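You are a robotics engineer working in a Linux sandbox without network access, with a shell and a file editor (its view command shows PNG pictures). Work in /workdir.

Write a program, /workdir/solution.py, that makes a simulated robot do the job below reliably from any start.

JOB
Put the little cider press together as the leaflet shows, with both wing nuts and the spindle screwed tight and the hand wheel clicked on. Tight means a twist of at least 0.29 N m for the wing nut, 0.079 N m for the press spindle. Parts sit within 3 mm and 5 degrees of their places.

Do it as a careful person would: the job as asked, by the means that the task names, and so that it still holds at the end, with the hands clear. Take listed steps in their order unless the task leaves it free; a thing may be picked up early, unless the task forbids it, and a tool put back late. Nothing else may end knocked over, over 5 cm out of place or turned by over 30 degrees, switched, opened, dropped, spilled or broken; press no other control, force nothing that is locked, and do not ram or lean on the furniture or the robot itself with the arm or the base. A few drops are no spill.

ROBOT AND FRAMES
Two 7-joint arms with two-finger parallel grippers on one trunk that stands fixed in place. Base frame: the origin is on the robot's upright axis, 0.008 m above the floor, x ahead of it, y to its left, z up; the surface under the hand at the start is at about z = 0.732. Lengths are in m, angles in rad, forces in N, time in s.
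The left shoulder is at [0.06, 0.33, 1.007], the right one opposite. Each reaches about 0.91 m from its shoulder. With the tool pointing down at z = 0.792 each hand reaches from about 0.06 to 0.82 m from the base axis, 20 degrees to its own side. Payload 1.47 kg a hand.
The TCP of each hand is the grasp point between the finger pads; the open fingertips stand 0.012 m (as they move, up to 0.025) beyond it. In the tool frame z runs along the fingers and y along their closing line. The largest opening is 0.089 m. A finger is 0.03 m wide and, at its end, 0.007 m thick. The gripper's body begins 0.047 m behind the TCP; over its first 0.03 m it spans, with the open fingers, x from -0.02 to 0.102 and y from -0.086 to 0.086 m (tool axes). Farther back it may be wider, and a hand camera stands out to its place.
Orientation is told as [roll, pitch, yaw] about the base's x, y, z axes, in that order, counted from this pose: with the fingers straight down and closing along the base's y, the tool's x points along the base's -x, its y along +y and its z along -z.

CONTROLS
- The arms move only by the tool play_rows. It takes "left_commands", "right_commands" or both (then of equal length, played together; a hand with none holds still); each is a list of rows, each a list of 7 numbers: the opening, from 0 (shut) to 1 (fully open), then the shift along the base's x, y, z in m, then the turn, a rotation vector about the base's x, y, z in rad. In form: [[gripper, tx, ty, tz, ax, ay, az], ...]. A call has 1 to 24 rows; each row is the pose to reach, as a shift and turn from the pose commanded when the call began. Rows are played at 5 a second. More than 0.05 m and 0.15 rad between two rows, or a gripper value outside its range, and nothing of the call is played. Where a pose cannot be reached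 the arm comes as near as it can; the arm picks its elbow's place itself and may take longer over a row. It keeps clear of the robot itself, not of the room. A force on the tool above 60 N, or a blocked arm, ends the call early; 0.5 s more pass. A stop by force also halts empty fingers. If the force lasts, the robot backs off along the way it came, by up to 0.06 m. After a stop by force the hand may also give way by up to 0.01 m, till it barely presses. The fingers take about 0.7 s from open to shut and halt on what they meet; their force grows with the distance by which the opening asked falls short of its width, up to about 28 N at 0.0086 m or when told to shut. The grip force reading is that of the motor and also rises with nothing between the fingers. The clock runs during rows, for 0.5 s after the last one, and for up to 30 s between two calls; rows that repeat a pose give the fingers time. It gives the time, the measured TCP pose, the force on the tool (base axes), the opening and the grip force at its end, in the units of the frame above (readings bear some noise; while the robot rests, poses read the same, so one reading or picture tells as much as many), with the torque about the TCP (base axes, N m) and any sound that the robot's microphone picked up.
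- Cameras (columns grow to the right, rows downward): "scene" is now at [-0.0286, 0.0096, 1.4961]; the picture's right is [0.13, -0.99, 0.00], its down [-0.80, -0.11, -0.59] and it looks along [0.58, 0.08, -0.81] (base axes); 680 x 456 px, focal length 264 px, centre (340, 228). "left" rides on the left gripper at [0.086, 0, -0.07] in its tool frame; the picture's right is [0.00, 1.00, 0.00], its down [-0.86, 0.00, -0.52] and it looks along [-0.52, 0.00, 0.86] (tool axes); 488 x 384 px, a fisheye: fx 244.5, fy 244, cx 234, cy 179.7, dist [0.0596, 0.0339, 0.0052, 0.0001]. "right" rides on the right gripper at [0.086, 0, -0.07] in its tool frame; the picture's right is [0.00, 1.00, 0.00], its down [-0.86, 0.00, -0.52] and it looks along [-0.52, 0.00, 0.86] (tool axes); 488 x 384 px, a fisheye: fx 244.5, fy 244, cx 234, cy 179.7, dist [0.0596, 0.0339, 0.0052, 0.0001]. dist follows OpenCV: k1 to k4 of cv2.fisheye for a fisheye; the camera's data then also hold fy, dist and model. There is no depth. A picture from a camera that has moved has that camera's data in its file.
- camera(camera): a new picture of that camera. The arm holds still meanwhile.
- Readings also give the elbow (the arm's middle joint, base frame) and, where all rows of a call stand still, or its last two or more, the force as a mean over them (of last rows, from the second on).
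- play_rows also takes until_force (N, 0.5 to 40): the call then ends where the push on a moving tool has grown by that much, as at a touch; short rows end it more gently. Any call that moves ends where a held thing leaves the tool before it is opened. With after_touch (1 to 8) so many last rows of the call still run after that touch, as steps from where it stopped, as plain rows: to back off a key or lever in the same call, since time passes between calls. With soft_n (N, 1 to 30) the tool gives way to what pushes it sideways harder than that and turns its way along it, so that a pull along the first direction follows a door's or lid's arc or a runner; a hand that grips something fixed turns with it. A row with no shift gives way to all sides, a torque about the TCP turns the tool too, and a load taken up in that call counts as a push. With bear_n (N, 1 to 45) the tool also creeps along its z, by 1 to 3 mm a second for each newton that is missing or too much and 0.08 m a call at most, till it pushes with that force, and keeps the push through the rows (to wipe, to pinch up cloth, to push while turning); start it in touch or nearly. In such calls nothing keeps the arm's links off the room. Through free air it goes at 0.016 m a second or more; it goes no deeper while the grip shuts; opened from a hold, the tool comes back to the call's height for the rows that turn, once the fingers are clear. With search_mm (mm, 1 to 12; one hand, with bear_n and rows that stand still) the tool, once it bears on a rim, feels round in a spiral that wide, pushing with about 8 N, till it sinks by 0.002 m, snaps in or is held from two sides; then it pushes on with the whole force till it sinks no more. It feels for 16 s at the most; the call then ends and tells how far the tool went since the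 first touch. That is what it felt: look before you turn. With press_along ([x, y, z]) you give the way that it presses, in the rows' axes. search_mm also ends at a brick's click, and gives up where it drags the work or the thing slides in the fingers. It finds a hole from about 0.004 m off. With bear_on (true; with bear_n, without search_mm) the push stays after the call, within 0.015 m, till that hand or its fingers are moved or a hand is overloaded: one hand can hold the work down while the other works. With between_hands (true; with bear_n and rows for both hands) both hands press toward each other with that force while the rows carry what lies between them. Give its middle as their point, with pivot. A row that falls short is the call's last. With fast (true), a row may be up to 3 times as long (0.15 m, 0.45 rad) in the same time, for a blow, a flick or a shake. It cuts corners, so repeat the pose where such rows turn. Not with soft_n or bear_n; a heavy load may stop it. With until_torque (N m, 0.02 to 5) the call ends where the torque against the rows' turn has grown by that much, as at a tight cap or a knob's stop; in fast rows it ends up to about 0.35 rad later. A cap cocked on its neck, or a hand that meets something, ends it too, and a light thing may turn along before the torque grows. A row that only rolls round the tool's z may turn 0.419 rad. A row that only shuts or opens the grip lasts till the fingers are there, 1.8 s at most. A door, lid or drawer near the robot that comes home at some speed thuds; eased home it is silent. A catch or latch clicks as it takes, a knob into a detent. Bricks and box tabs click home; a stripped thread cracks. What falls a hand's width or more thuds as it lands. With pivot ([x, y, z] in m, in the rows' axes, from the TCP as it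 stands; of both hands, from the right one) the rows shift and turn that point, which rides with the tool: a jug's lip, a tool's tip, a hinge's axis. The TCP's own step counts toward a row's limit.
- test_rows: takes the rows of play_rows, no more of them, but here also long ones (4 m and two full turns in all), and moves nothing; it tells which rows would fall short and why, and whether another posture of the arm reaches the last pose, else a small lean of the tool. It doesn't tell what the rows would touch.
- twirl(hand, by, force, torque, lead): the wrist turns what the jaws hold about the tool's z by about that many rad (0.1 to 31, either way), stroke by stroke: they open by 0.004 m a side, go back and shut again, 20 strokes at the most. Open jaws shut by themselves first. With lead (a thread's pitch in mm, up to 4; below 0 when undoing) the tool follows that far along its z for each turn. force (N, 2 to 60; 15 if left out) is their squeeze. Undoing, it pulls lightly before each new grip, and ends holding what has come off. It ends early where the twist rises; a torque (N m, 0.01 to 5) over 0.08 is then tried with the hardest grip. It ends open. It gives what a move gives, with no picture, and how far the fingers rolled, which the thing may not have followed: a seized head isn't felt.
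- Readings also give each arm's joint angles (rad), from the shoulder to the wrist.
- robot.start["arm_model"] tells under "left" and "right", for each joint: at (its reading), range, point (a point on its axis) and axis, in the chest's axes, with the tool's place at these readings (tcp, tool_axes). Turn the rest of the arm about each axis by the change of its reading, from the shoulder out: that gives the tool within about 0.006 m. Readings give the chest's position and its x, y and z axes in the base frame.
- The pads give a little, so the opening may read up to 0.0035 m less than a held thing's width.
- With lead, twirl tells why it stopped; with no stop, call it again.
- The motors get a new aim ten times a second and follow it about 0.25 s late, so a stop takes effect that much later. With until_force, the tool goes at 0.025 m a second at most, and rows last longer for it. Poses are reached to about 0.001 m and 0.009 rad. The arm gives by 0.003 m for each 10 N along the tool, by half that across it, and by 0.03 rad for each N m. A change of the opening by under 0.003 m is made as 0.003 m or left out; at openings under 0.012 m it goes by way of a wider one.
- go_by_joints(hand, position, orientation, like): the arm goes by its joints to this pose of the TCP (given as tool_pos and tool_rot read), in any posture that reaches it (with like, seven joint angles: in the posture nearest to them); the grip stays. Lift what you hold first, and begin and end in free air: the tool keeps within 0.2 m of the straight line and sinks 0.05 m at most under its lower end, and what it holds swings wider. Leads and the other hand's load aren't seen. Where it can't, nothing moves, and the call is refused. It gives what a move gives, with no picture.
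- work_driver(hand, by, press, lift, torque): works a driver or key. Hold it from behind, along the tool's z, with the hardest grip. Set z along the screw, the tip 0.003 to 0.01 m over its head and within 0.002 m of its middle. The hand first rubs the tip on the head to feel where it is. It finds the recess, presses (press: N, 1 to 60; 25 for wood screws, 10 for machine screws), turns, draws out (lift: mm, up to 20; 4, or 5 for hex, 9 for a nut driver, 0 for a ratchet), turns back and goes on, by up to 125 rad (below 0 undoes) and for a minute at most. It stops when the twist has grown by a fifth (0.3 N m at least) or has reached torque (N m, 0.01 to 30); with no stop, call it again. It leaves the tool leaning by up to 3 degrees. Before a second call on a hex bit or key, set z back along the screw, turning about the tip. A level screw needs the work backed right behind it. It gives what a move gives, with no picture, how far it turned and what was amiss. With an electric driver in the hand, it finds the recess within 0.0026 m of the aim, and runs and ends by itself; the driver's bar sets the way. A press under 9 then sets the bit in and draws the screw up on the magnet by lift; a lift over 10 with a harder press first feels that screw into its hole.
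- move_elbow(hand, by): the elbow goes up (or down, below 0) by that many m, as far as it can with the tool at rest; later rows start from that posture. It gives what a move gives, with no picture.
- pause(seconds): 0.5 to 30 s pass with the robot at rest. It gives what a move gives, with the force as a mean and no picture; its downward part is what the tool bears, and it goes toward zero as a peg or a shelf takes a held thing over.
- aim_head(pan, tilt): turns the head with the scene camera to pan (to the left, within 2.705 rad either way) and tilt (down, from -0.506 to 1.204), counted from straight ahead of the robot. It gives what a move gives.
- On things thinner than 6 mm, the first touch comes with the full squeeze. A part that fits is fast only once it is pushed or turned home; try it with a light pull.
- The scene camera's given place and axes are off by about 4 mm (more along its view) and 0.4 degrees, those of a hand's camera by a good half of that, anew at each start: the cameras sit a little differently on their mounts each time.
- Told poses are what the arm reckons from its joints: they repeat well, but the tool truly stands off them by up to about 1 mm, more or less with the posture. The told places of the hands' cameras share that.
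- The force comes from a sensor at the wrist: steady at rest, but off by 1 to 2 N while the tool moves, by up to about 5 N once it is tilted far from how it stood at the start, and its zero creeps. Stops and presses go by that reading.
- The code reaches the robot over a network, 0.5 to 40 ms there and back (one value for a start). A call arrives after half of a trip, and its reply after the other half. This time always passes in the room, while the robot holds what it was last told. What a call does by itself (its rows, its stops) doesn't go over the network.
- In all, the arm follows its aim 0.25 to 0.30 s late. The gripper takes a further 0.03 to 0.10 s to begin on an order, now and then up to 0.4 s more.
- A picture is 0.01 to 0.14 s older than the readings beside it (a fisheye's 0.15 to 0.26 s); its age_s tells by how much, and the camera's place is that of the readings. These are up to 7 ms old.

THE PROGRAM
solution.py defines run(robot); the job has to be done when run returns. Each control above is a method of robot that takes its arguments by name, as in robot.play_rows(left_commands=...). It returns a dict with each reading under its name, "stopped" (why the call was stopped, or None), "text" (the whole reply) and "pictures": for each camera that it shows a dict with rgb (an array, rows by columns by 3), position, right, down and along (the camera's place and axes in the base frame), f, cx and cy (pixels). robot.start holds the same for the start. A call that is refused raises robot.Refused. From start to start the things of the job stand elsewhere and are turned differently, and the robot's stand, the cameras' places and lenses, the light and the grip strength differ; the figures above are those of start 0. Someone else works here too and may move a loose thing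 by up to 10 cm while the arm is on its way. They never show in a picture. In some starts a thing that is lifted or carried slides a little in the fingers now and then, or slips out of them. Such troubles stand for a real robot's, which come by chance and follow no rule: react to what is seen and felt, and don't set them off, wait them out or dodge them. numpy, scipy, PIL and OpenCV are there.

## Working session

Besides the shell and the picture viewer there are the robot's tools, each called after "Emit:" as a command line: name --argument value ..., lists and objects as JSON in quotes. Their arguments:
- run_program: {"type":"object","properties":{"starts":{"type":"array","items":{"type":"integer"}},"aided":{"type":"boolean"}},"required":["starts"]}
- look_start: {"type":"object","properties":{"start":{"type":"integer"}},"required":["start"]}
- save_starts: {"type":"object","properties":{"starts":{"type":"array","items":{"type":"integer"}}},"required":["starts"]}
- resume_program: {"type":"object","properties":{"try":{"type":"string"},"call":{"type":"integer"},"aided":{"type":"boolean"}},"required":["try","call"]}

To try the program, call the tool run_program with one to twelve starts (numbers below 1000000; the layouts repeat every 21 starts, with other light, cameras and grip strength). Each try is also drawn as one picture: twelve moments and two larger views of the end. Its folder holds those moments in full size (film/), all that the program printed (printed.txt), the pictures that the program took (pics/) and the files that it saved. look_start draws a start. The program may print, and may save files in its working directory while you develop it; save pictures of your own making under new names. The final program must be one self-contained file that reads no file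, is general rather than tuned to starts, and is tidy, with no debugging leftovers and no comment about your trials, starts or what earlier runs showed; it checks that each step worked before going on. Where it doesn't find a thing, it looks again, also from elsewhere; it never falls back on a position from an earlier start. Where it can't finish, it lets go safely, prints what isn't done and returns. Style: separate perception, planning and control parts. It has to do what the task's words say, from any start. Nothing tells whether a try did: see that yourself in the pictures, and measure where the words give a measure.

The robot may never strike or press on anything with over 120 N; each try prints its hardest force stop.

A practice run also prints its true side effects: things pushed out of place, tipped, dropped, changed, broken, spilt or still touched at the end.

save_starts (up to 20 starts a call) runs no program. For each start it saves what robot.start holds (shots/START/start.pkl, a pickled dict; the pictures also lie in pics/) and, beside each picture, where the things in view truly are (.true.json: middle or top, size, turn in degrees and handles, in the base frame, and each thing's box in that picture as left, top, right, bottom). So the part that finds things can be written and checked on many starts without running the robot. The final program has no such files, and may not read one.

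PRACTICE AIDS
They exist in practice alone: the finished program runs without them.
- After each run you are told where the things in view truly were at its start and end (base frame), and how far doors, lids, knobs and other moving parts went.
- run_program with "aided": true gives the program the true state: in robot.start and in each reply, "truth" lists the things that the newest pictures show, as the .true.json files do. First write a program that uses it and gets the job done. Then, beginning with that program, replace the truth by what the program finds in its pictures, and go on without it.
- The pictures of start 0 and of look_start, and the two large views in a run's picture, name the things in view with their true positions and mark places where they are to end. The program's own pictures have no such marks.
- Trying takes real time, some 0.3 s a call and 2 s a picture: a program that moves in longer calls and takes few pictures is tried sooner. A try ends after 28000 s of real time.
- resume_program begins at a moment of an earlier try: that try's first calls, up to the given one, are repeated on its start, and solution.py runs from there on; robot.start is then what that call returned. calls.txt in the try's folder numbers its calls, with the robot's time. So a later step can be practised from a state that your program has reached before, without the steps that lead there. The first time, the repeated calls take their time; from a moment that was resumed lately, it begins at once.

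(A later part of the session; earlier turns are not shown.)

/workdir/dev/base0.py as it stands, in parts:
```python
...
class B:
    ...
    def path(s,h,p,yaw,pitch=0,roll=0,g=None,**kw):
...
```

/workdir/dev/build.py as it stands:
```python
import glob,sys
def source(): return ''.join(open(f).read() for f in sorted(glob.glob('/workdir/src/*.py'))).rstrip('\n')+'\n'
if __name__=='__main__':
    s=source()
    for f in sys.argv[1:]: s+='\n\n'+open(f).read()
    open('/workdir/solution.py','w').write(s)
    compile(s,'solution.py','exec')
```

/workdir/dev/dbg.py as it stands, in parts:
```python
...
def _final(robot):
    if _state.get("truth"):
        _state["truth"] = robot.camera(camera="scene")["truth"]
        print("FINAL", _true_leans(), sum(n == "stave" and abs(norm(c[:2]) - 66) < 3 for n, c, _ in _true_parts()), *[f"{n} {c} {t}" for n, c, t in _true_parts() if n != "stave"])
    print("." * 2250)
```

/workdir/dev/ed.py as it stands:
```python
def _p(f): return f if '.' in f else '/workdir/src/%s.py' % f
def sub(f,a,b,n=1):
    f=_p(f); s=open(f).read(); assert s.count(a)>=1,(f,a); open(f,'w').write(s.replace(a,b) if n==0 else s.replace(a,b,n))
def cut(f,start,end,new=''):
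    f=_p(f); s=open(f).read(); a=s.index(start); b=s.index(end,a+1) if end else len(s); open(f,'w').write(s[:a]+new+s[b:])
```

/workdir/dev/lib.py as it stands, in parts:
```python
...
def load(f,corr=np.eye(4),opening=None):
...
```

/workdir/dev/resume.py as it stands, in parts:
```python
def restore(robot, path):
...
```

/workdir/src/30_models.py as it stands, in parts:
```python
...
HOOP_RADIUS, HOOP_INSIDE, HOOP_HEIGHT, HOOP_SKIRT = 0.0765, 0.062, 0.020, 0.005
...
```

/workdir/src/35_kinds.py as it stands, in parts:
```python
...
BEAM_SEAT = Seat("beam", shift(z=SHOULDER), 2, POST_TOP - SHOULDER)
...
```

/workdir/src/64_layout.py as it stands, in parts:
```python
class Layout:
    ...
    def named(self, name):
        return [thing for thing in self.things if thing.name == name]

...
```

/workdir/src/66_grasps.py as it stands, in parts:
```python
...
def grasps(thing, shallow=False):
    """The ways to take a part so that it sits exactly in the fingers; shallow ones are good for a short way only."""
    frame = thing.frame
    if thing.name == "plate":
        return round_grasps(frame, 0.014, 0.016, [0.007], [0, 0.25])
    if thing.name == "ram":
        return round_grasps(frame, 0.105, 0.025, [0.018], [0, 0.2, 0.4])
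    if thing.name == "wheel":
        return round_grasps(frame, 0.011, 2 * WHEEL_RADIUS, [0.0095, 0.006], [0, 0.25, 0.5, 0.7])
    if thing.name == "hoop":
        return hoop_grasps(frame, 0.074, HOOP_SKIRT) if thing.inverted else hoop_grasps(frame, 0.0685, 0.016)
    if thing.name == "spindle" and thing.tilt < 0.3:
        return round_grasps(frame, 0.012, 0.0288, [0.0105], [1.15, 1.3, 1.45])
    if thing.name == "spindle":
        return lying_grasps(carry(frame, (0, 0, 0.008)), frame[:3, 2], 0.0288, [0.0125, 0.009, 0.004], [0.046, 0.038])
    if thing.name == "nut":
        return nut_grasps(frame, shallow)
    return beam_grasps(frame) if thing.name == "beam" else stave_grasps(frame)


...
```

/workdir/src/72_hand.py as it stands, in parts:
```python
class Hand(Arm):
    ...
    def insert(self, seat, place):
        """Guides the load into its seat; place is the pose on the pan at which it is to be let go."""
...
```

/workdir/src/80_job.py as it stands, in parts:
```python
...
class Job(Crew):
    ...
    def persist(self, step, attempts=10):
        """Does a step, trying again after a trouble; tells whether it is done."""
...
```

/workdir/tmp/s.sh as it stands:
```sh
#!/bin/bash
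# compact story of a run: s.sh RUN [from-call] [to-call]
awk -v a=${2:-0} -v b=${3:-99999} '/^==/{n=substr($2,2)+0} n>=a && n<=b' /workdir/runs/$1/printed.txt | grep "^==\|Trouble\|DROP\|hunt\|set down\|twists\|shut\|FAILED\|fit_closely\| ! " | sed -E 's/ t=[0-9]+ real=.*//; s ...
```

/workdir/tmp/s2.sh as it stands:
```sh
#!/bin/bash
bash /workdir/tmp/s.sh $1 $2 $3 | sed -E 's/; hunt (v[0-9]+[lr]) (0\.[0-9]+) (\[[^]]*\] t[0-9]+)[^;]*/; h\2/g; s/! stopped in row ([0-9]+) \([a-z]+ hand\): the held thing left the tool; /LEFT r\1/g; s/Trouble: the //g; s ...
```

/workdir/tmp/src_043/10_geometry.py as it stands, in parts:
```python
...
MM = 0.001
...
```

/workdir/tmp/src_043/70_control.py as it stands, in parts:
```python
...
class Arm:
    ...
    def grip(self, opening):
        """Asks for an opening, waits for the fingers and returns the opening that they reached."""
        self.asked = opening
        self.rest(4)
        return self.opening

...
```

```bash
cd /workdir && for s in 105 116 117 110; do echo "=== $s"; bash tmp/s2.sh 044_start$s 95 1300 | cut -c1-700 | grep  "trying\|hoop" ; done; awk '/== #356/,/== #388/' runs/044_start112/printed.txt | cut -c1-200 | tail -9;  grep -A4 "screwing the spindle" runs/044_start112/printed.txt | grep fit_screw; grep -n "THREAD_LENGTH\|RAM_HEIGHT" src/30_models.py | head -5; bash tmp/s2.sh 044_start107 1 318 | grep hoop | cut -c1-1500
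```

```text
=== 105
== #128 hoop again True
== #312 trying the beam; v0317r 0.47 [431.5 -91 744.3]; #334 shut 28.8/8;spindle does not sit in its place.
== #348 trying the beam; v0353l 0.68 [501.6 83.4 929.1]; #364 shut 28.8/68; #372 down [360 270 762.8]; v0375l 0.79 [500.5 83.3 912.5]; #382 shut 30.1/0; #388 shut 30.1/90; #399 down [510 -360 731.8]; v0402r 0.90 [510 -360 733.4]; #412 shut 30.1/0; v0441l 0.59 [359.5 269 765.9]; #453 shut 29.1/65
=== 116
== #112 flip hoop; v0114l 0.90 [492.3 288.5 750.3];hoop is not where it was.
== #121 flip hoop; h0.81; h0.81; v0130l 0.83 [567.8 268.6 750.2]; #143 shut 15.1/1; #153 shut 4.3/90; #164 down [420 -360 749.7]; v0167r 0.47 [419.8 -358 746.9]; #177 shut 4.8/0;fingers did not get hold of the hoop.; h0.58; h0.59; v0188r 0.50 [415 -358.8 748.2]; #201 shut 4.8/2; #207 shut 14.4/89; #219 down [480 360 749.7]; v0222l 0.89 [481 360.1 750.3]; #231 shut 14.4/0; #239 down [480 360 749.7]
== #164 hoop again True
== #344 trying the beam; v0349r 0.49 [821.4 -354.6 763.5]; #363 shut 28.8/18;spindle does not sit in its place.
== #377 trying the beam; v0382l 0.66 [464.4 50.1 946.6]; #395 shut 28.3/64; #403 down [570 240 780.7]; v0406l 0.72 [464.7 48.4 930.8]; #413 shut 30.0/0; #419 shut 30.0/81; #431 down [480 -300 749.7]; v0434r 0.70 [480.5 -300.6 751.4]; #445 shut 30.0/0; v0464l 0.59 [568.4 238.8 783 ]; #475 shut 28.8/66
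=== 117
== #104 flip hoop; v0106l 0.92 [557.4 364.8 736.4]; #118 shut 14.0/0; #128 shut 4.9/91; #139 down [420 -360 736.2]; v0142r 0.45 [420.5 -358.1 733.7]; #152 shut 4.9/0;fingers did not get hold of the hoop.; h0.53; h0.54; v0163r 0.52 [416 -357.9 734.8]; #176 shut 4.9/2; #182 shut 15.0/90; #194 down [480 360 736.2]; v0197l 0.86 [480 359.7 736.8]; #206 shut 15.0/0; #214 down [480 360 736.2]
== #139 hoop again True
== #318 trying the beam; v0329r 0.39 [820.4 -75.1 750 ]; #340 shut 28.7/26;spindle does not sit in its place.
== #360 trying the beam; v0364l 0.64 [463 61.9 933.7]; #383 shut 28.7/70; #395 down [570 240 767.2]; v0404l 0.73 [462.8 60.8 917.2]; #414 shut 30.1/1; #420 shut 30.1/91; #431 down [480 -300 736.2]; v0434r 0.87 [480.1 -300.5 737.7]; #443 shut 30.1/0; v0467l 0.52 [570.8 240.3 770.5]; #482 shut 28.7/64
=== 110
== #98 flip hoop; v0100l 0.84 [392.9 193.8 733.9]; #111 shut 14.5/0; #120 shut 4.4/91; #132 down [360 -120 733.3]; v0135r 0.59 [361.7 -119.6 734.8]; #144 shut 4.4/0;fingers did not get hold of the hoop.; h0.78; h0.70; v0155r 0.46 [359.2 -122.4 732.1]; #173 shut 5.3/3; #179 shut 14.8/91; #191 down [480 360 733.3]; v0194l 0.86 [481 359.9 733.9]; #203 shut 13.6/1; #211 down [480 360 733.3]
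== #132 hoop again True
== #319 trying the beam; v0324r 0.48 [715.6 -417.5 749.5]; #337 shut 28.7/0;spindle does not sit in its place.
== #354 trying the beam; v0359l 0.58 [551.4 40.5 930.3];spindle cannot be taken.
== #383 trying the beam; h0.44; h0.51; v0397l 0.50 [551.7 40.1 947.4]; #407 shut 28.7/0; #416 down [450 210 763.3]; v0419l 0.61 [552.5 39.8 915.5]; #426 shut 29.9/0; #434 shut 29.9/90; #445 down [480 -360 733.3]; v0448r 0.71 [480.3 -360.4 734.8]; #459 shut 29.9/0; v0479l 0.48 [448.6 208.3 782.3]; #492 shut 28.7/9; #501 down [450 210 763.3]; v0505l 0.08 [448.6 206.2 758.8]; h0.66; h0.65; v0518l 0.42 [439 155 747.5]; #534 shut 28.4/8
   #371 lower 5N left -0.6 dxy [0.1 0.4] F [ 0.6 -0.1 -0.3]
   #372 shut 28.3 F [ 0.6 -0.1 -0.2] tilt 0
   fit_held  v0375r sup 0.51 n 99 at [-7.9 -0.  13.1] d [-0.4  0.  -0.4] [ 0.  -0.1  0. ]
   fit_press  v0375r sup 0.71 n 189 at [442.8  78.2 740.3] d [-0.5 -0.1 -0.1] [0.  0.  0.1]
   #379 lower 5N left 5.7 dxy [-0.  0.] F [ 0.1  0.1 -1.4]
   #386 elbow r 0.03
   fit_press  v0384r v0388r sup 0.77 n 1490 at [442.9  77.3 740.7] d [ 0.1 -0.9  0.3] [ 0.   0.  -0.1]
   fit_seated  v0384r v0388r sup 0.36 n 238 at [442.4  76.9 950.4] d [-0.6 -0.4  1.7] [-0.6 -0.1  0. ]
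== #388 mounting the nut t=795 real=702
   fit_screw  v0527r sup 0.53 n 148 at [442.9  78.2 937.9] d [ 0.4  0.6 -1.4] [-0.2  0.1  0. ]
   fit_screw  v0631r sup 0.55 n 148 at [442.1  77.5 938.5] d [-0.5 -0.3 -1.3] [ 0.2 -0.5 -0. ]
   fit_screw  v0732r sup 0.51 n 148 at [443.5  78.  939.5] d [ 0.6 -0.  -0.5] [ 0.  -0.2 -0. ]
   fit_screw  v0836r sup 0.56 n 148 at [441.8  77.6 938.6] d [-0.4 -0.1 -1.2] [-0.4 -0.1 -0. ]
90:    return shape.cylinder(0.0047, -THREAD_LENGTH, 0, top=False)
121:DISC_RADIUS, PLATE_HEIGHT, RAM_HEIGHT = 0.0536, 0.020, 0.118
124:COLLAR_RADIUS, COLLAR_HEIGHT, PEG_TOP, THREAD_LENGTH = 0.0143, 0.016, 0.030, 0.031
138:       .cylinder(0.0125, 0.0237, RAM_HEIGHT, foot=False))
== #94 flip hoop; v0096l 0.86 [501.4 236.8 741.9]; #105 shut 14.3/0; #114 shut 4.5/91; #125 down [360 -390 741.6]; v0128r 0.44 [360.2 -388.8 739 ]; #137 shut 4.5/0;fingers did not get hold of the hoop.; h0.66; h0.61; v0153r 0.34 [351.4 -390.9 734.6]; h0.32; v0165r 0.28 [209 -309.5 797.3]; h0.67; h0.33; v0195r 0.13 [206.7 -307.2 809.7]; h0.50; h0.32; v0214r 0.24 [198.9 -266.7 803.9]; h0.48; v0228r 0.39 [214.6 -118.2 827.4];hoop is not where it was.; h0.38; h0.37; v0254r 0.26 [186.9 -181.2 797.8]; h0.45; v0268r 0.36 [179.4 -219.2 805.6]; h0.55; h0.66; v0290r 0.43 [352.1 -391.2 737 ]; #309 shut 4.8/4; #316 shut 0.0/93;left hand did not get hold of the hoop.
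== #125 hoop again False
```

```bash
cd /workdir && cat > tmp/e.py <<'EOF'
import sys; sys.path.insert(0,'dev')
from ed import *
sub('72_hand', '''            if thing.name == "hoop":
                thing.inverted = abs(self.opening - HOOP_SKIRT) < 2 * MM
            self.grip(grasp.opening)
            thing.lost = True
''', '''            if thing.name == "hoop":
                thing.inverted = abs(self.opening - HOOP_SKIRT) < 2 * MM
            thing.lost = not thing.inverted
            self.grip(grasp.opening)
''')
EOF
python3 tmp/e.py; ls runs/043_start117/state*; cat > tmp/x.py <<'EOF'
SKIP=('stave','hoop')
def run(robot):
    job = restore(robot, 'runs/043_start117/state0158.pk'); job.layout.named('beam')[0].fallen = True
    job.persist(functools.partial(job.mount, BEAM_SEAT), 3) and job.persist(job.try_beam, 3)
    job.persist(job.withdraw); _final(robot)
EOF
python3 dev/build.py dev/dbg.py dev/resume.py tmp/x.py
```

```text
runs/043_start117/state0000.pk
runs/043_start117/state0021.pk
runs/043_start117/state0071.pk
runs/043_start117/state0106.pk
runs/043_start117/state0144.pk
runs/043_start117/state0158.pk
```

Emit:
resume_program --try "043_start117" --call 158 --aided true

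```text
start 117: the program crashed; ended at 369 s after 8 calls; force stops 0; side effects: none; picture: runs/045_start117/film.png
truly, at the start (base frame, m): press pan middle [0.683, 0.095, 0.842], turned -83.0 degrees; oak stave middle [0.688, 0.487, 0.796], turned -81.0 degrees; oak stave middle [0.743, 0.495, 0.796], turned -81.0 degrees; oak stave middle [0.695, 0.445, 0.796], turned -81.0 degrees; oak stave middle [0.75, 0.454, 0.796], turned -81.0 degrees; oak stave middle [0.701, 0.404, 0.796], turned -81.0 degrees; oak stave middle [0.757, 0.413, 0.796], turned -81.0 degrees; oak stave middle [0.708, 0.362, 0.796], turned -81.0 degrees; oak stave middle [0.763, 0.371, 0.796], turned -81.0 degrees; oak stave middle [0.715, 0.321, 0.796], turned -81.0 degrees; oak stave middle [0.77, 0.33, 0.796], turned -81.0 degrees; oak stave middle [0.721, 0.279, 0.796], turned -81.0 degrees; oak stave middle [0.777, 0.288, 0.796], turned -81.0 degrees; drain plate middle [0.475, 0.541, 0.746], turned -10.0 degrees; basket hoop middle [0.557, 0.365, 0.747], turned -78.0 degrees; press ram middle [0.715, -0.108, 0.795], turned -76.0 degrees
truly, at the end (base frame, m): press pan middle [0.452, 0.06, 0.842], turned -86.0 degrees; oak stave middle [0.688, 0.487, 0.796], turned -81.0 degrees; oak stave middle [0.743, 0.495, 0.796], turned -81.0 degrees; oak stave middle [0.695, 0.445, 0.796], turned -81.0 degrees; oak stave middle [0.75, 0.454, 0.796], turned -81.0 degrees; oak stave middle [0.701, 0.404, 0.796], turned -81.0 degrees; oak stave middle [0.757, 0.413, 0.796], turned -81.0 degrees; oak stave middle [0.708, 0.362, 0.796], turned -81.0 degrees; oak stave middle [0.763, 0.371, 0.796], turned -81.0 degrees; oak stave middle [0.715, 0.321, 0.796],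 turned -81.0 degrees; oak stave middle [0.77, 0.33, 0.796], turned -81.0 degrees; oak stave middle [0.721, 0.279, 0.796], turned -81.0 degrees; oak stave middle [0.777, 0.288, 0.796], turned -81.0 degrees; drain plate middle [0.463, 0.061, 0.777], turned -6.0 degrees; basket hoop middle [0.557, 0.365, 0.747], turned -78.0 degrees; press ram middle [0.463, 0.061, 0.831], turned -72.0 degrees
Traceback (most recent call last):
  File "solution.py", line 2762, in run
    job.persist(functools.partial(job.mount, BEAM_SEAT), 3) and job.persist(job.try_beam, 3)
    ~~~~~~~~~~~^^^^^^^^^^^^^^^^^^^^^^^^^^^^^^^^^^^^^^^^^^^^
  File "solution.py", line 2593, in persist
    step()
    ~~~~^^
  File "solution.py", line 2468, in mount
    hand, place = self.fetch(thing, lambda _: [layout.pan @ place for place in seat.places], seat.depth)
                  ~~~~~~~~~~^^^^^^^^^^^^^^^^^^^^^^^^^^^^^^^^^^^^^^^^^^^^^^^^^^^^^^^^^^^^^^^^^^^^^^^^^^^^
  File "solution.py", line 2449, in fetch
    self.locate(thing)
    ~~~~~~~~~~~^^^^^^^
  File "solution.py", line 2356, in locate
    thing.seen_at(self.search_for(thing))
                  ~~~~~~~~~~~~~~~^^^^^^^
  File "solution.py", line 2337, in search_for
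    for frame, score in self.layout.hunt(self.look_at(centre, 0.28, 3), thing, centre, 0.18):
                        ~~~~~~~~~~~~~~~~^^^^^^^^^^^^^^^^^^^^^^^^^^^^^^^^^^^^^^^^^^^^^^^^^^^^
  File "solution.py", line 2701, in _dbg_hunt
    F = _hunt(self, views, thing, centre, radius); tags = [getattr(v, "tag", "?") for v in views]
  File "solution.py", line 1429, in hunt
    return Hunt(views, thing, known, fellows, Relief(self.table, self.placed([thing]) + barred)).run(centre, radius)
           ~~~~^^^^^^^^^^^^^^^^^^^^^^^^^^^^^^^^^^^^^^^^^^^^^^^^^^^^^^^^^^^^^^^^^^^^^^^^^^^^^^^^^
  File "solution.py", line 1043, in __init__
    self.clues = [Clues(view, thing.colour, known, fellows) for view in views]
                  ~~~~~^^^^^^^^^^^^^^^^^^^^^^^^^^^^^^^^^^^^
  File "solution.py", line 1001, in __init__
    self.likeness = np.exp(-120 * (image - colour).var(2) - 1.4 * (image - colour).mean(2) ** 2)
                                   ~~~~~~^~~~~~~~
TypeError: unsupported operand type(s) for -: 'float' and 'NoneType'
```

```bash
cd /workdir && sed -n '/^def colour_of/,/^$/p' src/*.py; cat > tmp/x.py <<'EOF'
SKIP=('stave','hoop')
def run(robot):
    job = restore(robot, 'runs/043_start117/state0158.pk'); b = job.layout.named('beam')[0]; b.fallen = True
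    b.colour = _pk.load(open('/workdir/runs/043_start117/finds.pk','rb'))[3]
    job.persist(functools.partial(job.mount, BEAM_SEAT), 3) and job.persist(job.try_beam, 3)
    job.persist(job.withdraw); _final(robot)
EOF
python3 dev/build.py dev/dbg.py dev/resume.py tmp/x.py
```

```text
def colour_of(view, shape, frame):
    """The logarithm of the colour in which the picture shows a thing."""
    points = carry(frame, shape.core)
    shown = view.shows(points)
    pixels = view.project(points[shown] if shown.any() else points)
    return np.median(np.log(np.abs(view.sample(view.rgb, pixels[None])[0]) + MURK), axis=0)
```

Emit:
resume_program --try "043_start117" --call 158 --aided true

```text
start 117: the program ran to its end; ended at 1671 s after 610 calls; force stops 0; side effects: none; picture: runs/046_start117/film.png
truly, at the start (base frame, m): press pan middle [0.683, 0.095, 0.842], turned -83.0 degrees; oak stave middle [0.688, 0.487, 0.796], turned -81.0 degrees; oak stave middle [0.743, 0.495, 0.796], turned -81.0 degrees; oak stave middle [0.695, 0.445, 0.796], turned -81.0 degrees; oak stave middle [0.75, 0.454, 0.796], turned -81.0 degrees; oak stave middle [0.701, 0.404, 0.796], turned -81.0 degrees; oak stave middle [0.757, 0.413, 0.796], turned -81.0 degrees; oak stave middle [0.708, 0.362, 0.796], turned -81.0 degrees; oak stave middle [0.763, 0.371, 0.796], turned -81.0 degrees; oak stave middle [0.715, 0.321, 0.796], turned -81.0 degrees; oak stave middle [0.77, 0.33, 0.796], turned -81.0 degrees; oak stave middle [0.721, 0.279, 0.796], turned -81.0 degrees; oak stave middle [0.777, 0.288, 0.796], turned -81.0 degrees; drain plate middle [0.475, 0.541, 0.746], turned -10.0 degrees; basket hoop middle [0.557, 0.365, 0.747], turned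 -78.0 degrees; press ram middle [0.715, -0.108, 0.795], turned -76.0 degrees
truly, at the end (base frame, m): press pan middle [0.452, 0.06, 0.842], turned -86.0 degrees; oak stave middle [0.688, 0.487, 0.796], turned -81.0 degrees; oak stave middle [0.743, 0.495, 0.796], turned -81.0 degrees; oak stave middle [0.695, 0.445, 0.796], turned -81.0 degrees; oak stave middle [0.75, 0.454, 0.796], turned -81.0 degrees; oak stave middle [0.701, 0.404, 0.796], turned -81.0 degrees; oak stave middle [0.757, 0.413, 0.796], turned -81.0 degrees; oak stave middle [0.708, 0.362, 0.796], turned -81.0 degrees; oak stave middle [0.763, 0.371, 0.796], turned -81.0 degrees; oak stave middle [0.715, 0.321, 0.796], turned -81.0 degrees; oak stave middle [0.77, 0.33, 0.796], turned -81.0 degrees; oak stave middle [0.721, 0.279, 0.796], turned -81.0 degrees; oak stave middle [0.777, 0.288, 0.796], turned -81.0 degrees; basket hoop middle [0.557, 0.365, 0.747], turned -78.0 degrees; press ram middle [0.463, 0.061, 0.831], turned -72.0 degrees; press crossbar middle [0.463, 0.061, 0.925], turned 94.0 degrees
4] d [ 3.  -2.9 11.5] [-26.4   0.6   7.4]
   #590 elbow r 0.03
Trouble: the left arm falls short.
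Trouble: the left arm falls short.
   #607 elbow l 0.09
FINAL [] 0 hoop [-296.9  114.5   11. ] 0 ram [-0.2 -0.5 95. ] 0 crossbar [ -0.2  -0.5 189. ] 0
.........................................................................................................................................................................................................................................................................................................................................................................................................................................................................................................................................................................................................................................................................................................................................................................................................................................................................................................................................................................................................................................................................................................................................................................................................................................................................................................................................................................................................................................................................................................................................................................................................................................................................................................................................................................................................................................................................................................................................................................................................................................................................................................................................................................................................................................................................................................................................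.
```

```bash
cd /workdir && bash tmp/s2.sh 046_start117 0 700 | cut -c1-3000; tail -22 runs/046_start117/printed.txt | cut -c1-200 | head -20
```

```text
; h0.77; h0.78; v0010r 0.57 [534.9 -193.9 753.6]; #29 shut 17.8/17; #40 down [390 420 748.5]; v0043l 0.66 [386.9 424.1 736.5]; #57 shut 30.1/0; v0077r 0.41 [821.1 -74.3 752 ]; #90 shut 28.7/26; #92  thud; #92 r LEFT r9;spindle has slipped.; h0.31; h0.36; v0110l 0.22 [602.8 26.8 750.8]; h0.16; v0125r 0.16 [599.8 -113.3 748.2]; h0.54; h0.18; v0149r 0.18 [723.4 -170.1 740.9]; h0.27; h0.15; v0169r 0.12 [646.5 -261.3 748.7]; h0.19; v0178r 0.18 [788.4 -18.2 735.2]; h0.17; v0193r 0.18 [648.9 -264.8 760.6]; h0.33; h0.12; v0210l 0.13 [448.7 59 814.5]; h0.42; h0.25; h0.16; v0252l 0.23 [851.4 157 750.7]; h0.16; v0267l 0.13 [608.1 312.5 745.1]; h0.21; v0273l 0.23 [838.8 281.3 759.7]; h0.25; h0.15; v0303r 0.16 [618.2 -406.1 743.3]; h0.23; v0315r 0.30 [921.3 -274.7 740.8]; h0.26; h0.15; v0341l 0.15 [497.5 186.8 753.5]; h0.23; h0.21; v0359r 0.19 [436.8 -528.2 735.2]; h0.24; v0372r 0.19 [654 -498.4 759.1]; h0.14; v0389r 0.16 [406.9 -345.5 744.5]; h0.32; h0.28; v0409l 0.17 [251 89.2 764 ]; h0.30; v0423l 0.20 [196.9 60 755.1]; h0.27; v0442l 0.18 [197.8 32.5 747.7]; h0.29; h0.29; v0470r 0.19 [183.4 -44.6 749.8]; h0.31; v0481r 0.20 [272.5 -62.7 749 ]; h0.33; h0.29; v0512l 0.15 [197.7 232.6 760 ]; h0.28; h0.19; v0544l 0.22 [845.4 336.8 769.3]; h0.31; h0.32; v0573r 0.27 [181.7 -297.3 753.4];left arm falls short.;left arm falls short.
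   hunt spindle v0512l 0.29 [196. 234. 748.] t77
   fit_closely spindle v0512l v0520l v0529l sup 0.15 n 527 at [197.7 232.6 760. ] d [ 2.2 -1.1 12. ] [139.3  -1.7 -31.2]
   #531 elbow l 0.02
   #537 elbow l 0.16
   hunt spindle v0533l 0.28 [848. 358. 778.] t74 0.26 [836. 346. 778.] t29 0.25 [841. 360. 779.] t33
   #542 elbow l -0.01
   #549 elbow l 0.03
   hunt spindle v0544l 0.19 [846. 354. 763.] t64
   fit_closely spindle v0544l v0546l v0551l sup 0.22 n 509 at [845.4 336.8 769.3] d [ -0.4 -17.    5.6] [ 44.5  80.  144.7]
   #555 elbow r 0.01
   #562 elbow r 0.17
   hunt spindle v0557r 0.31 [ 225. -333.  744.] t109 0.29 [ 235. -367.  749.] t55 0.27 [ 205. -283.  745.] t88
   #569 elbow r -0.04
   #581 elbow r 0.05
   hunt spindle v0573r 0.32 [ 179. -294.  742.] t76
   fit_closely spindle v0573r v0578r v0586r sup 0.27 n 529 at [ 181.7 -297.3  753.4] d [ 3.  -2.9 11.5] [-26.4   0.6   7.4]
   #590 elbow r 0.03
Trouble: the left arm falls short.
Trouble: the left arm falls short.
   #607 elbow l 0.09
```

View /workdir/runs/046_start117/film.png

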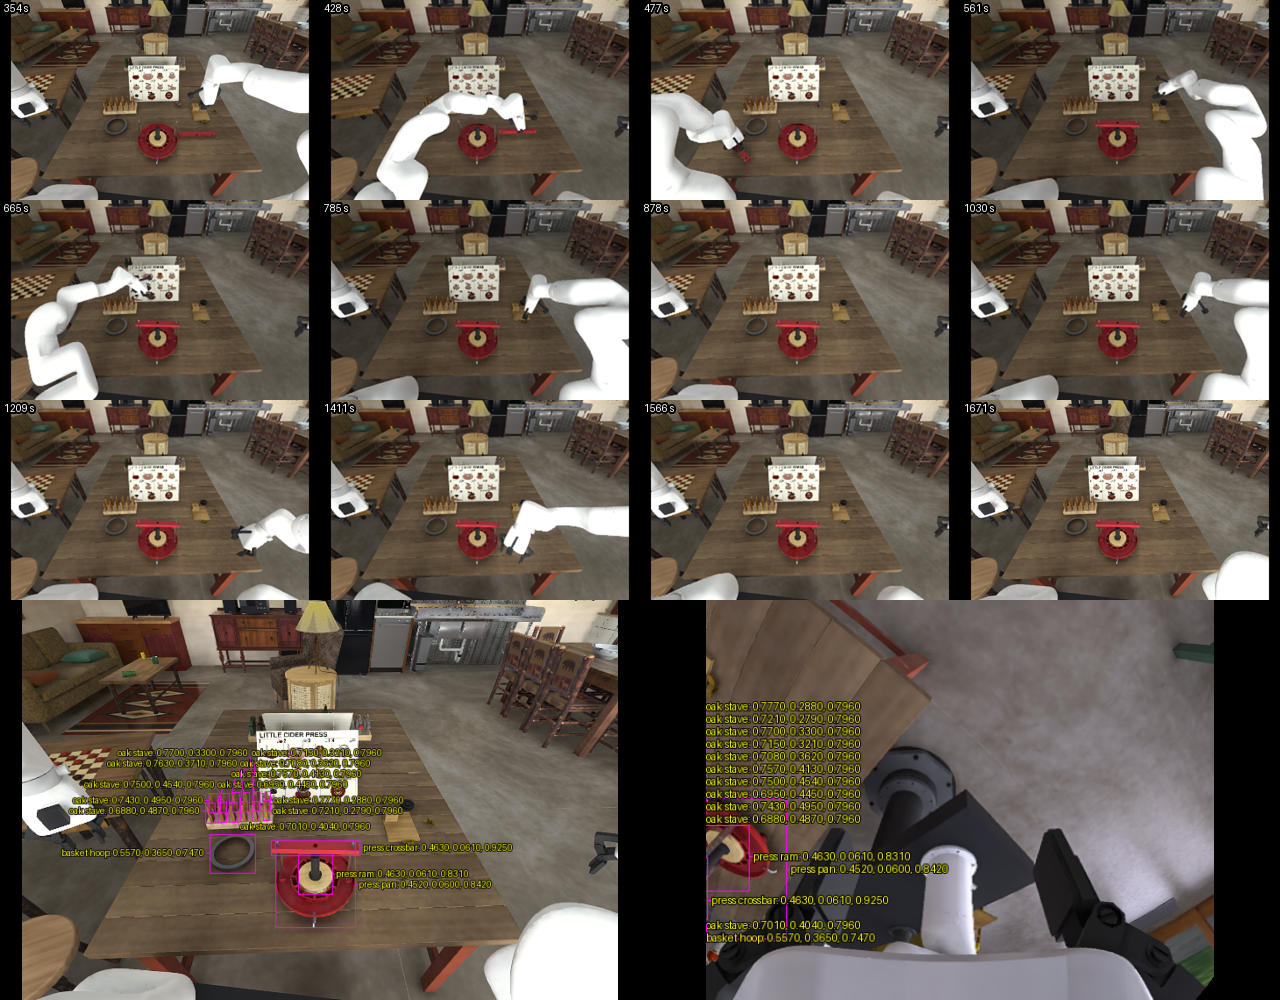

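```bash
cd /workdir && grep "hunt spindle" runs/046_start117/printed.txt | head -14 | cut -c1-170; ls runs/046_start117/film; cat tmp/v.py | head -30; python3 - <<'EOF'
import cv2,glob
f=sorted(glob.glob('/workdir/runs/046_start117/film/*'))
im=cv2.imread(f[-3]); print(f[-3],im.shape)
h,w=im.shape[:2]
cv2.imwrite('/workdir/tmp/a.png',cv2.resize(im[int(h*.25):int(h*.92),int(w*.25):int(w*.85)],None,fx=3,fy=3,interpolation=cv2.INTER_CUBIC))
EOF
```

```text
   hunt spindle v0096r 0.31 [609.  22. 762.] t38 0.31 [ 662. -129.  756.] t157 0.30 [ 655. -133.  750.] t51
   hunt spindle v0110l 0.36 [602.  26. 758.] t19
   hunt spindle v0125r 0.16 [ 600. -114.  742.] t84
   hunt spindle v0135l 0.54 [597.  24. 755.] t135 0.47 [600.  25. 756.] t152 0.29 [ 717. -120.  764.] t26
   hunt spindle v0149r 0.18 [ 723. -172.  744.] t91
   hunt spindle v0157r 0.27 [ 618. -224.  767.] t27 0.25 [788. -23. 752.] t69 0.22 [ 634. -263.  754.] t146
   hunt spindle v0169r 0.15 [ 647. -259.  744.] t98
   hunt spindle v0178r 0.19 [805. -20. 739.] t96
   hunt spindle v0193r 0.17 [ 647. -266.  743.] t105
   hunt spindle v0200l 0.33 [602.  25. 759.] t23 0.31 [598.  22. 759.] t151 0.27 [419.  60. 935.] t108
   hunt spindle v0210l 0.12 [446.  61. 820.] t6
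   hunt spindle v0221r 0.42 [605.  16. 756.] t39 0.40 [594.  13. 759.] t42 0.32 [593.  -8. 772.] t28
   hunt spindle v0237l 0.25 [807. 110. 762.] t21 0.25 [615. 300. 771.] t25 0.24 [827. 303. 778.] t43
   hunt spindle v0252l 0.16 [837. 155. 761.] t63
00_354s.png
01_428s.png
02_477s.png
03_561s.png
04_665s.png
05_785s.png
06_878s.png
07_1030s.png
08_1209s.png
09_1411s.png
10_1566s.png
11_1671s.png
import sys; sys.path.insert(0,'/workdir/dev')
from lib import *
SH={k:v.shape for k,v in KINDS.items()}
def fits(run):
    f=open(f'/workdir/runs/{run}/fits.pk','rb'); out=[]
    while True:
        try: out.append(pickle.load(f))
        except EOFError: return out
if __name__=='__main__':
    ims=[]
    for a in sys.argv[1:]:
        run,tag,*rest=a.split(':'); v=lv(f'/workdir/runs/{run}/{tag}.pkl'); fs=[f for f in fits(run) if tag in f[1]]
        if rest and rest[0]=='full' or not fs: ims.append(cv2.resize((255*(v.d['rgb'][...,::-1]/255.)**.65).astype(np.uint8),None,fx=1,fy=1)); continue
        f=fs[0]; name=f[2] or rest[0]; fr=v.tool@f[4] if f[0]=='fit_held' else f[4]
        ims.append(draw(v,SH[name],fr,420,int(rest[1]) if len(rest)>1 else 25))
    tile(ims,3,'/workdir/tmp/a.png')
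/workdir/runs/046_start117/film/09_1411s.png (400, 640, 3)
```

View /workdir/tmp/a.png

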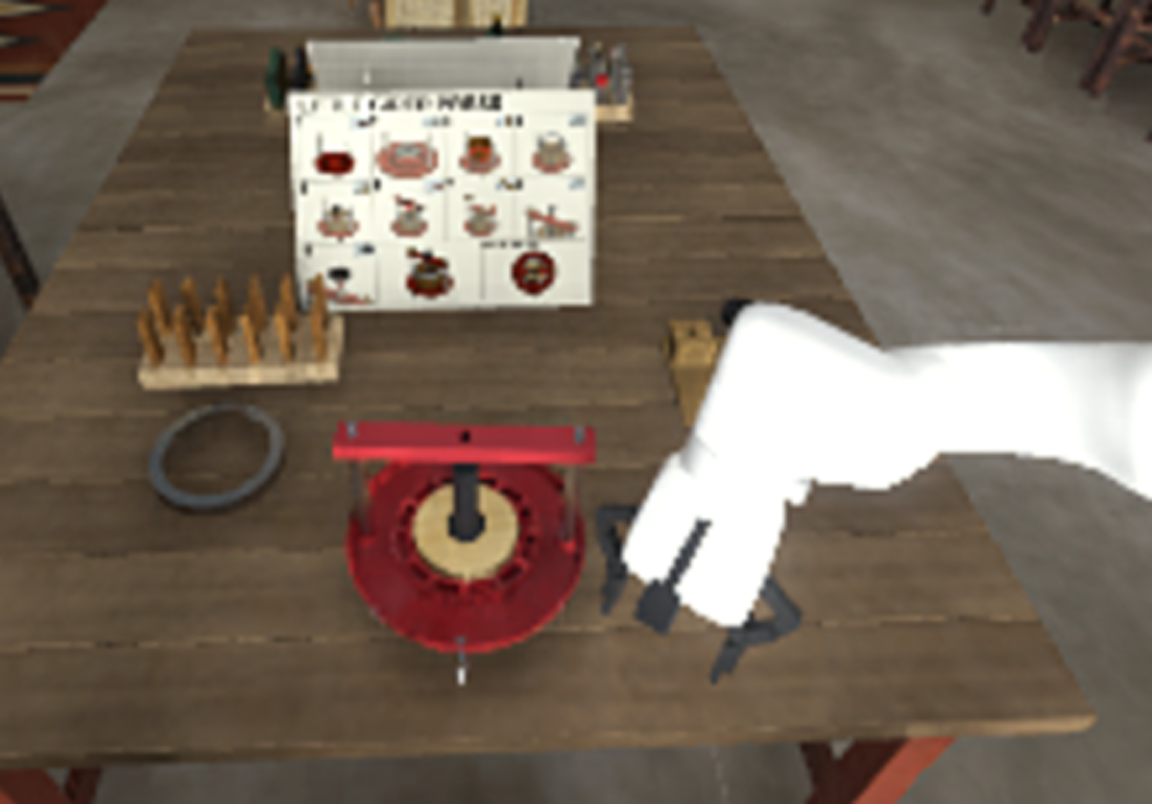

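```bash
cd /workdir && grep -A1 "hunt spindle v0110l" runs/046_start117/printed.txt | cut -c1-200; cat dev/lib.py | head -50; cat src/52_hunt.py; python3 tmp/v.py 046_start117:v0110l:spindle:40 046_start117:v0135l:spindle:40 046_start117:v0221r:spindle:40
```

```text
   hunt spindle v0110l 0.36 [602.  26. 758.] t19
   fit_closely spindle v0110l v0112l v0117l sup 0.22 n 413 at [602.8  26.8 750.8] d [ 0.5  0.7 -7.9] [-2.4 -0.  -0.5]
import sys,pickle,glob,os,json,time; sys.path.insert(0,'/workdir/dev')
import build
open('/workdir/tmp/sol_mod.py','w').write(build.source()); sys.path.insert(0,'/workdir/tmp')
from sol_mod import *
from rect import tile
np.set_printoptions(precision=2,suppress=True,linewidth=170)
def rpy_pose(p,r): return pose(p,Rotation.from_euler('xyz',r).as_matrix()@np.diag([-1.,1,-1]))
NOM=pose((0.086,0,-0.07),np.array([[0,1,0],[-.8566,0,-.516],[-.516,0,.8566]]).T)
def load(f,corr=np.eye(4),opening=None):
    d=pickle.load(open(f,'rb')); r=d.get('read',{}); tool=None; op=None; h=None
    if d.get('model')=='fisheye':
        if 'left_tool_pos' in r:
            h='left' if norm(d['position']-np.array(r['left_tool_pos']))<.13 and abs(norm(d['position']-np.array(r['left_tool_pos']))-.111)<abs(norm(d['position']-np.array(r['right_tool_pos']))-.111) else 'right'
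            tool=rpy_pose(r[h+'_tool_pos'],r[h+'_tool_rot']); op=r[h+'_grip_width']
        else:
            tool=View(d).frame@inverse(NOM); op=0.0888
    v=View(d,corr,tool,op if opening is None else opening); v.d=d; v.hand=h; return v
def draw(v,shape,frame,sc=3,pad=12,gam=.65,box=None,extra=()):
    P=shape.seen_from(carry(inverse(frame),v.eye)); ok=~shape.hides(P,carry(inverse(frame),v.eye)); W=carry(frame,P); ok&=v.shows(W)
    uv=v.project(W[ok])
    H,Wd=v.rgb.shape[:2]
    if box is None: box=[int(max(0,uv[:,0].min()-pad)),int(max(0,uv[:,1].min()-pad)),int(min(Wd,uv[:,0].max()+pad)),int(min(H,uv[:,1].max()+pad))] if len(uv) else [0,0,Wd,H]
    im=(255*(v.d['rgb'][box[1]:box[3],box[0]:box[2],::-1]/255.)**gam).astype(np.uint8)
    if sc>20: sc=sc/max(im.shape[:2])
    im=cv2.resize(im,None,fx=sc,fy=sc,interpolation=cv2.INTER_CUBIC)
    for p in (uv-box[:2]+.5)*sc-.5: cv2.circle(im,(int(round(p[0]*8)),int(round(p[1]*8))),7,(0,255,0),-1,cv2.LINE_AA,3)
    return im
def bundle(views,model,x0,sig,reaches=(6,4,3,2,2,1.5,1.5),hand=True):
    """model(x)-> (shape, [frame per view], [camera correction per view]); same sample count for all x"""
    x=np.array(x0,float); sig=np.array(sig,float); free=np.nonzero(sig>0)[0]
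    def pts(x):
        sh,fr,co=model(x); out=[]
        for i,(v,f,c) in enumerate(zip(views,fr,co)):
            s=sh[i] if isinstance(sh,list) else sh
            cf=v.frame@c; e=carry(inverse(f),cf[:3,3]); P=s.seen_from(e); out.append((s,f,cf,e,P,v.project(carry(f,P),cf)))
        return out
    for reach in reaches:
        base=pts(x); obs=[]
        for v,(s,f,cf,e,P,uv) in zip(views,base):
            old=v.frame; v.frame=cf; W=carry(f,P); ok=~s.hides(P,e)
            t=v.tool
            if not hand: v.tool=None
            ok&=v.shows(W); v.tool=t
            obs.append((ok,*v.edges_near(W[ok],s.tangents[ok]@f[:3,:3].T,reach)) if ok.any() else (ok,np.zeros((0,2)),np.zeros((0,2)),np.zeros(0))); v.frame=old
        def res(b): return np.concatenate([np.sum((o[1]-bb[5][o[0]])*o[2],1) for o,bb in zip(obs,b)])
        r=res(base); w=np.concatenate([o[3] for o in obs]); J=np.zeros((len(r),len(free)))
        for k,j in enumerate(free):
            y=x.copy(); y[j]+=1e-5; J[:,k]=(r-res(pts(y)))/1e-5
        d=np.zeros(len(free))
        for it in range(6):
MURK = 24


def colour_of(view, shape, frame):
    """The logarithm of the colour in which the picture shows a thing."""
    points = carry(frame, shape.core)
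    shown = view.shows(points)
    pixels = view.project(points[shown] if shown.any() else points)
    return np.median(np.log(np.abs(view.sample(view.rgb, pixels[None])[0]) + MURK), axis=0)


@functools.lru_cache(maxsize=None)
def aspects(shape, count=26):
    """Directions all round a shape, and for each a few edge points seen from there, with a step along their edges."""
    directions = Rotation.random(300, random_state=0).apply(Z)
    samples = []
    for eye in shape.middle + 0.28 * directions:
        points = shape.seen_from(eye)
        shown = np.nonzero(~shape.hides(points, eye))[0]
        rarity = np.cumsum(np.sum(np.abs(shape.tangents[shown] @ shape.tangents[shown].T) > 0.9, axis=1) ** -0.5)
        shown = shown[np.searchsorted(rarity, (np.arange(count) + 0.5) / count * rarity[-1])]
        samples.append(np.vstack([points[shown], points[shown] + MM * shape.tangents[shown]]) - shape.middle)
    return directions, np.array(samples)


class Clues:
    """What a picture shows of a missing part: its colour and edges, where no known thing accounts for them."""

    BINS = 12

    def __init__(self, view, colour, known, fellows):
        self.view = view
        image = np.log(cv2.GaussianBlur(view.rgb, (0, 0), 0.8) + MURK)
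        self.likeness = np.exp(-120 * (image - colour).var(2) - 1.4 * (image - colour).mean(2) ** 2)
        share = np.ones_like(self.likeness)
        for hull in fellows.hulls:
            cv2.fillConvexPoly(share, cv2.convexHull(np.round(view.project(hull)).astype(np.int32)), 0.3)
        self.likeness *= cv2.erode(share, np.ones((3, 3)))
        slope = np.sum((cv2.Sobel(image, -1, 1, 0) + 1j * cv2.Sobel(image, -1, 0, 1)) ** 2, axis=2)
        strength = np.abs(slope) / (np.abs(slope) + 8 * np.median(np.abs(slope)) + 0.02)
        turned = np.angle(-slope) - (np.arange(self.BINS) * 2 * PI / self.BINS)[:, None, None]
        edges = strength * np.maximum(np.cos(turned), 0) ** 4
        points = known.seen_from(view.eye)
        shown = ~known.hides(points, view.eye) & view.shows(points)
        explained = np.zeros(edges.shape, bool)
        explained[self._index(view.project(points[shown]), view.project((points + MM * known.tangents)[shown]))] = True
        edges[ndimage.maximum_filter(explained, (3, 7, 7), mode=("wrap", "nearest", "nearest"))] = 0
        self.edges = {reach: ndimage.gaussian_filter(ndimage.maximum_filter(edges, (1, reach, reach)), (0, reach / 4, reach / 4))
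                      for reach in (3, 5, 9)}

    def _index(self, pixels, ahead=None):
        """The rows and columns of the pixels, after the bins of the directions in which their edges run."""
        height, width = self.likeness.shape
        cells = np.clip(np.round(pixels), 0, (width - 1, height - 1)).astype(int)
        if ahead is None:
            return cells[..., 1], cells[..., 0]
        way = ahead - pixels
        bins = np.round(np.arctan2(way[..., 1], way[..., 0]) * self.BINS / PI).astype(int) % self.BINS
        return bins, cells[..., 1], cells[..., 0]

    def colour_scores(self, places):
        return self.likeness[self._index(self.view.project(places))].mean(1) * self.view.shows(places.mean(1), True)

    def edge_scores(self, shape, axes, middles, reach):
        directions, samples = aspects(shape)
        nearest = np.argmax(((self.view.eye - middles)[:, None] @ axes)[:, 0] @ directions.T, axis=1)
        pixels = self.view.project(samples[nearest] @ axes.transpose(0, 2, 1) + middles[:, None])
        return self.edges[reach][self._index(*np.split(pixels, 2, axis=1))].mean(1)


class Hunt:
    """The search for a part that may lie in any way: many poses are drawn, and the likeliest are improved."""

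    def __init__(self, views, thing, known, fellows, relief):
        self.kind, self.shape, self.relief = thing.kind, thing.shape, relief
        self.clues = [Clues(view, thing.colour, known, fellows) for view in views]
        self.dice = np.random.default_rng(0)
        self.rim = self.dice.choice(self.shape.skin, 40, replace=False) - self.shape.middle

    def scores(self, axes, middles, reach):
        """From 0 to 1, how well the pictures bear out each pose, allowing edges to be off by about reach pixels."""
        places = (self.shape.core - self.shape.middle) @ axes.transpose(0, 2, 1) + middles[:, None]
        scores = np.array([clues.colour_scores(places) for clues in self.clues])
        scores *= np.mean(places[..., 2] > self.relief.heights(places) - 4 * MM, axis=1) ** 2
        likely = scores.mean(0) > 0.1
        scores = np.sqrt(scores) * likely
        axes, middles = axes[likely], middles[likely]
        scores[:, likely] *= [clues.edge_scores(self.shape, axes, middles, reach) for clues in self.clues]
        scores[:, likely] *= np.clip(1.4 - 50 * self.hover(axes, middles), 0.3, 1)
        return scores.mean(0)

    def hover(self, axes, middles):
        """How far each pose is over whatever could bear it."""
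        places = self.rim @ axes.transpose(0, 2, 1) + middles[:, None]
        return (places[..., 2] - self.relief.heights(places)).min(1)

    def draw(self, low, high, count):
        """Poses between two corners on the table, half of them level and none upside down, whose lowest points rest on something."""
        dice, faces = self.dice, np.array([self.kind.rest, *self.kind.faces])[:, :3, :3]
        level = Rotation.from_rotvec(dice.uniform(-PI, PI, (count // 2, 1)) * Z).as_matrix() @ dice.choice(faces, count // 2)
        axes = np.concatenate([level, Rotation.random(count // 2, random_state=dice).as_matrix()])
        axes[axes[:, 2, 2] < -0.55] *= (1, -1, -1)
        middles = np.hstack([dice.uniform(low, high, (count, 2)), np.zeros((count, 1))])
        floors = self.relief.heights(middles + (axes @ dice.choice(self.shape.core - self.shape.middle, count)[..., None])[..., 0])
        middles[:, 2] = floors - (axes[:, 2] @ (np.vstack(self.shape.hulls) - self.shape.middle).T).min(1)
        return axes, middles

    def improve(self, axes, middles, reach, step):
        """For each pose the best of it and some others close by."""
        radius = np.linalg.norm(self.shape.core - self.shape.middle, axis=1).max()
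        changes = self.dice.normal(0, step, (len(axes), 30, 6)) * (self.dice.random((len(axes), 30, 6)) < 0.4)
        changes[:, 0] = 0
        changes[:, 20:] *= 4
        middles = middles[:, None] + changes[..., :3] @ axes.transpose(0, 2, 1)
        axes = axes[:, None] @ Rotation.from_rotvec(changes[..., 3:].reshape(-1, 3) / radius).as_matrix().reshape(-1, 30, 3, 3)
        scores = self.scores(axes.reshape(-1, 3, 3), middles.reshape(-1, 3), reach).reshape(-1, 30)
        best = np.arange(len(axes)), scores.argmax(1)
        return axes[best], middles[best], scores[best]

    @staticmethod
    def leaders(middles, scores, count, crowd):
        """The numbers of the best poses, with no more than a crowd of them from any one patch of the table."""
        order = np.argsort(-scores)[:20000]
        patches, ranks = np.floor(middles[order, :2] / 0.06) @ (1, 1000), np.zeros(len(order))
        for patch in np.unique(patches):
            ranks[patches == patch] = np.arange(np.sum(patches == patch))
        return order[ranks < crowd][:count]

    def run(self, centre, radius):
        """The likeliest poses around a point on the table, each with its score; the best comes first."""
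        lots = [self.draw(centre[:2] - radius, centre[:2] + radius, 20000) for _ in range(math.ceil(60 * radius))]
        scores = np.concatenate([self.scores(*lot, 9) for lot in lots])
        axes, middles = (np.concatenate(column) for column in zip(*lots))
        for rounds, count, reach, step in ((2, 600, 9, 3), (3, 300, 9, 3), (4, 150, 5, 2), (5, 80, 3, 1)):
            for _ in range(rounds):
                best = self.leaders(middles, scores, count, count // 3)
                axes, middles, scores = self.improve(axes[best], middles[best], reach, step * MM)
        return [(pose(middles[best], axes[best]) @ pose(-self.shape.middle), scores[best])
                for best in self.leaders(middles, scores, 3, 1)]
```

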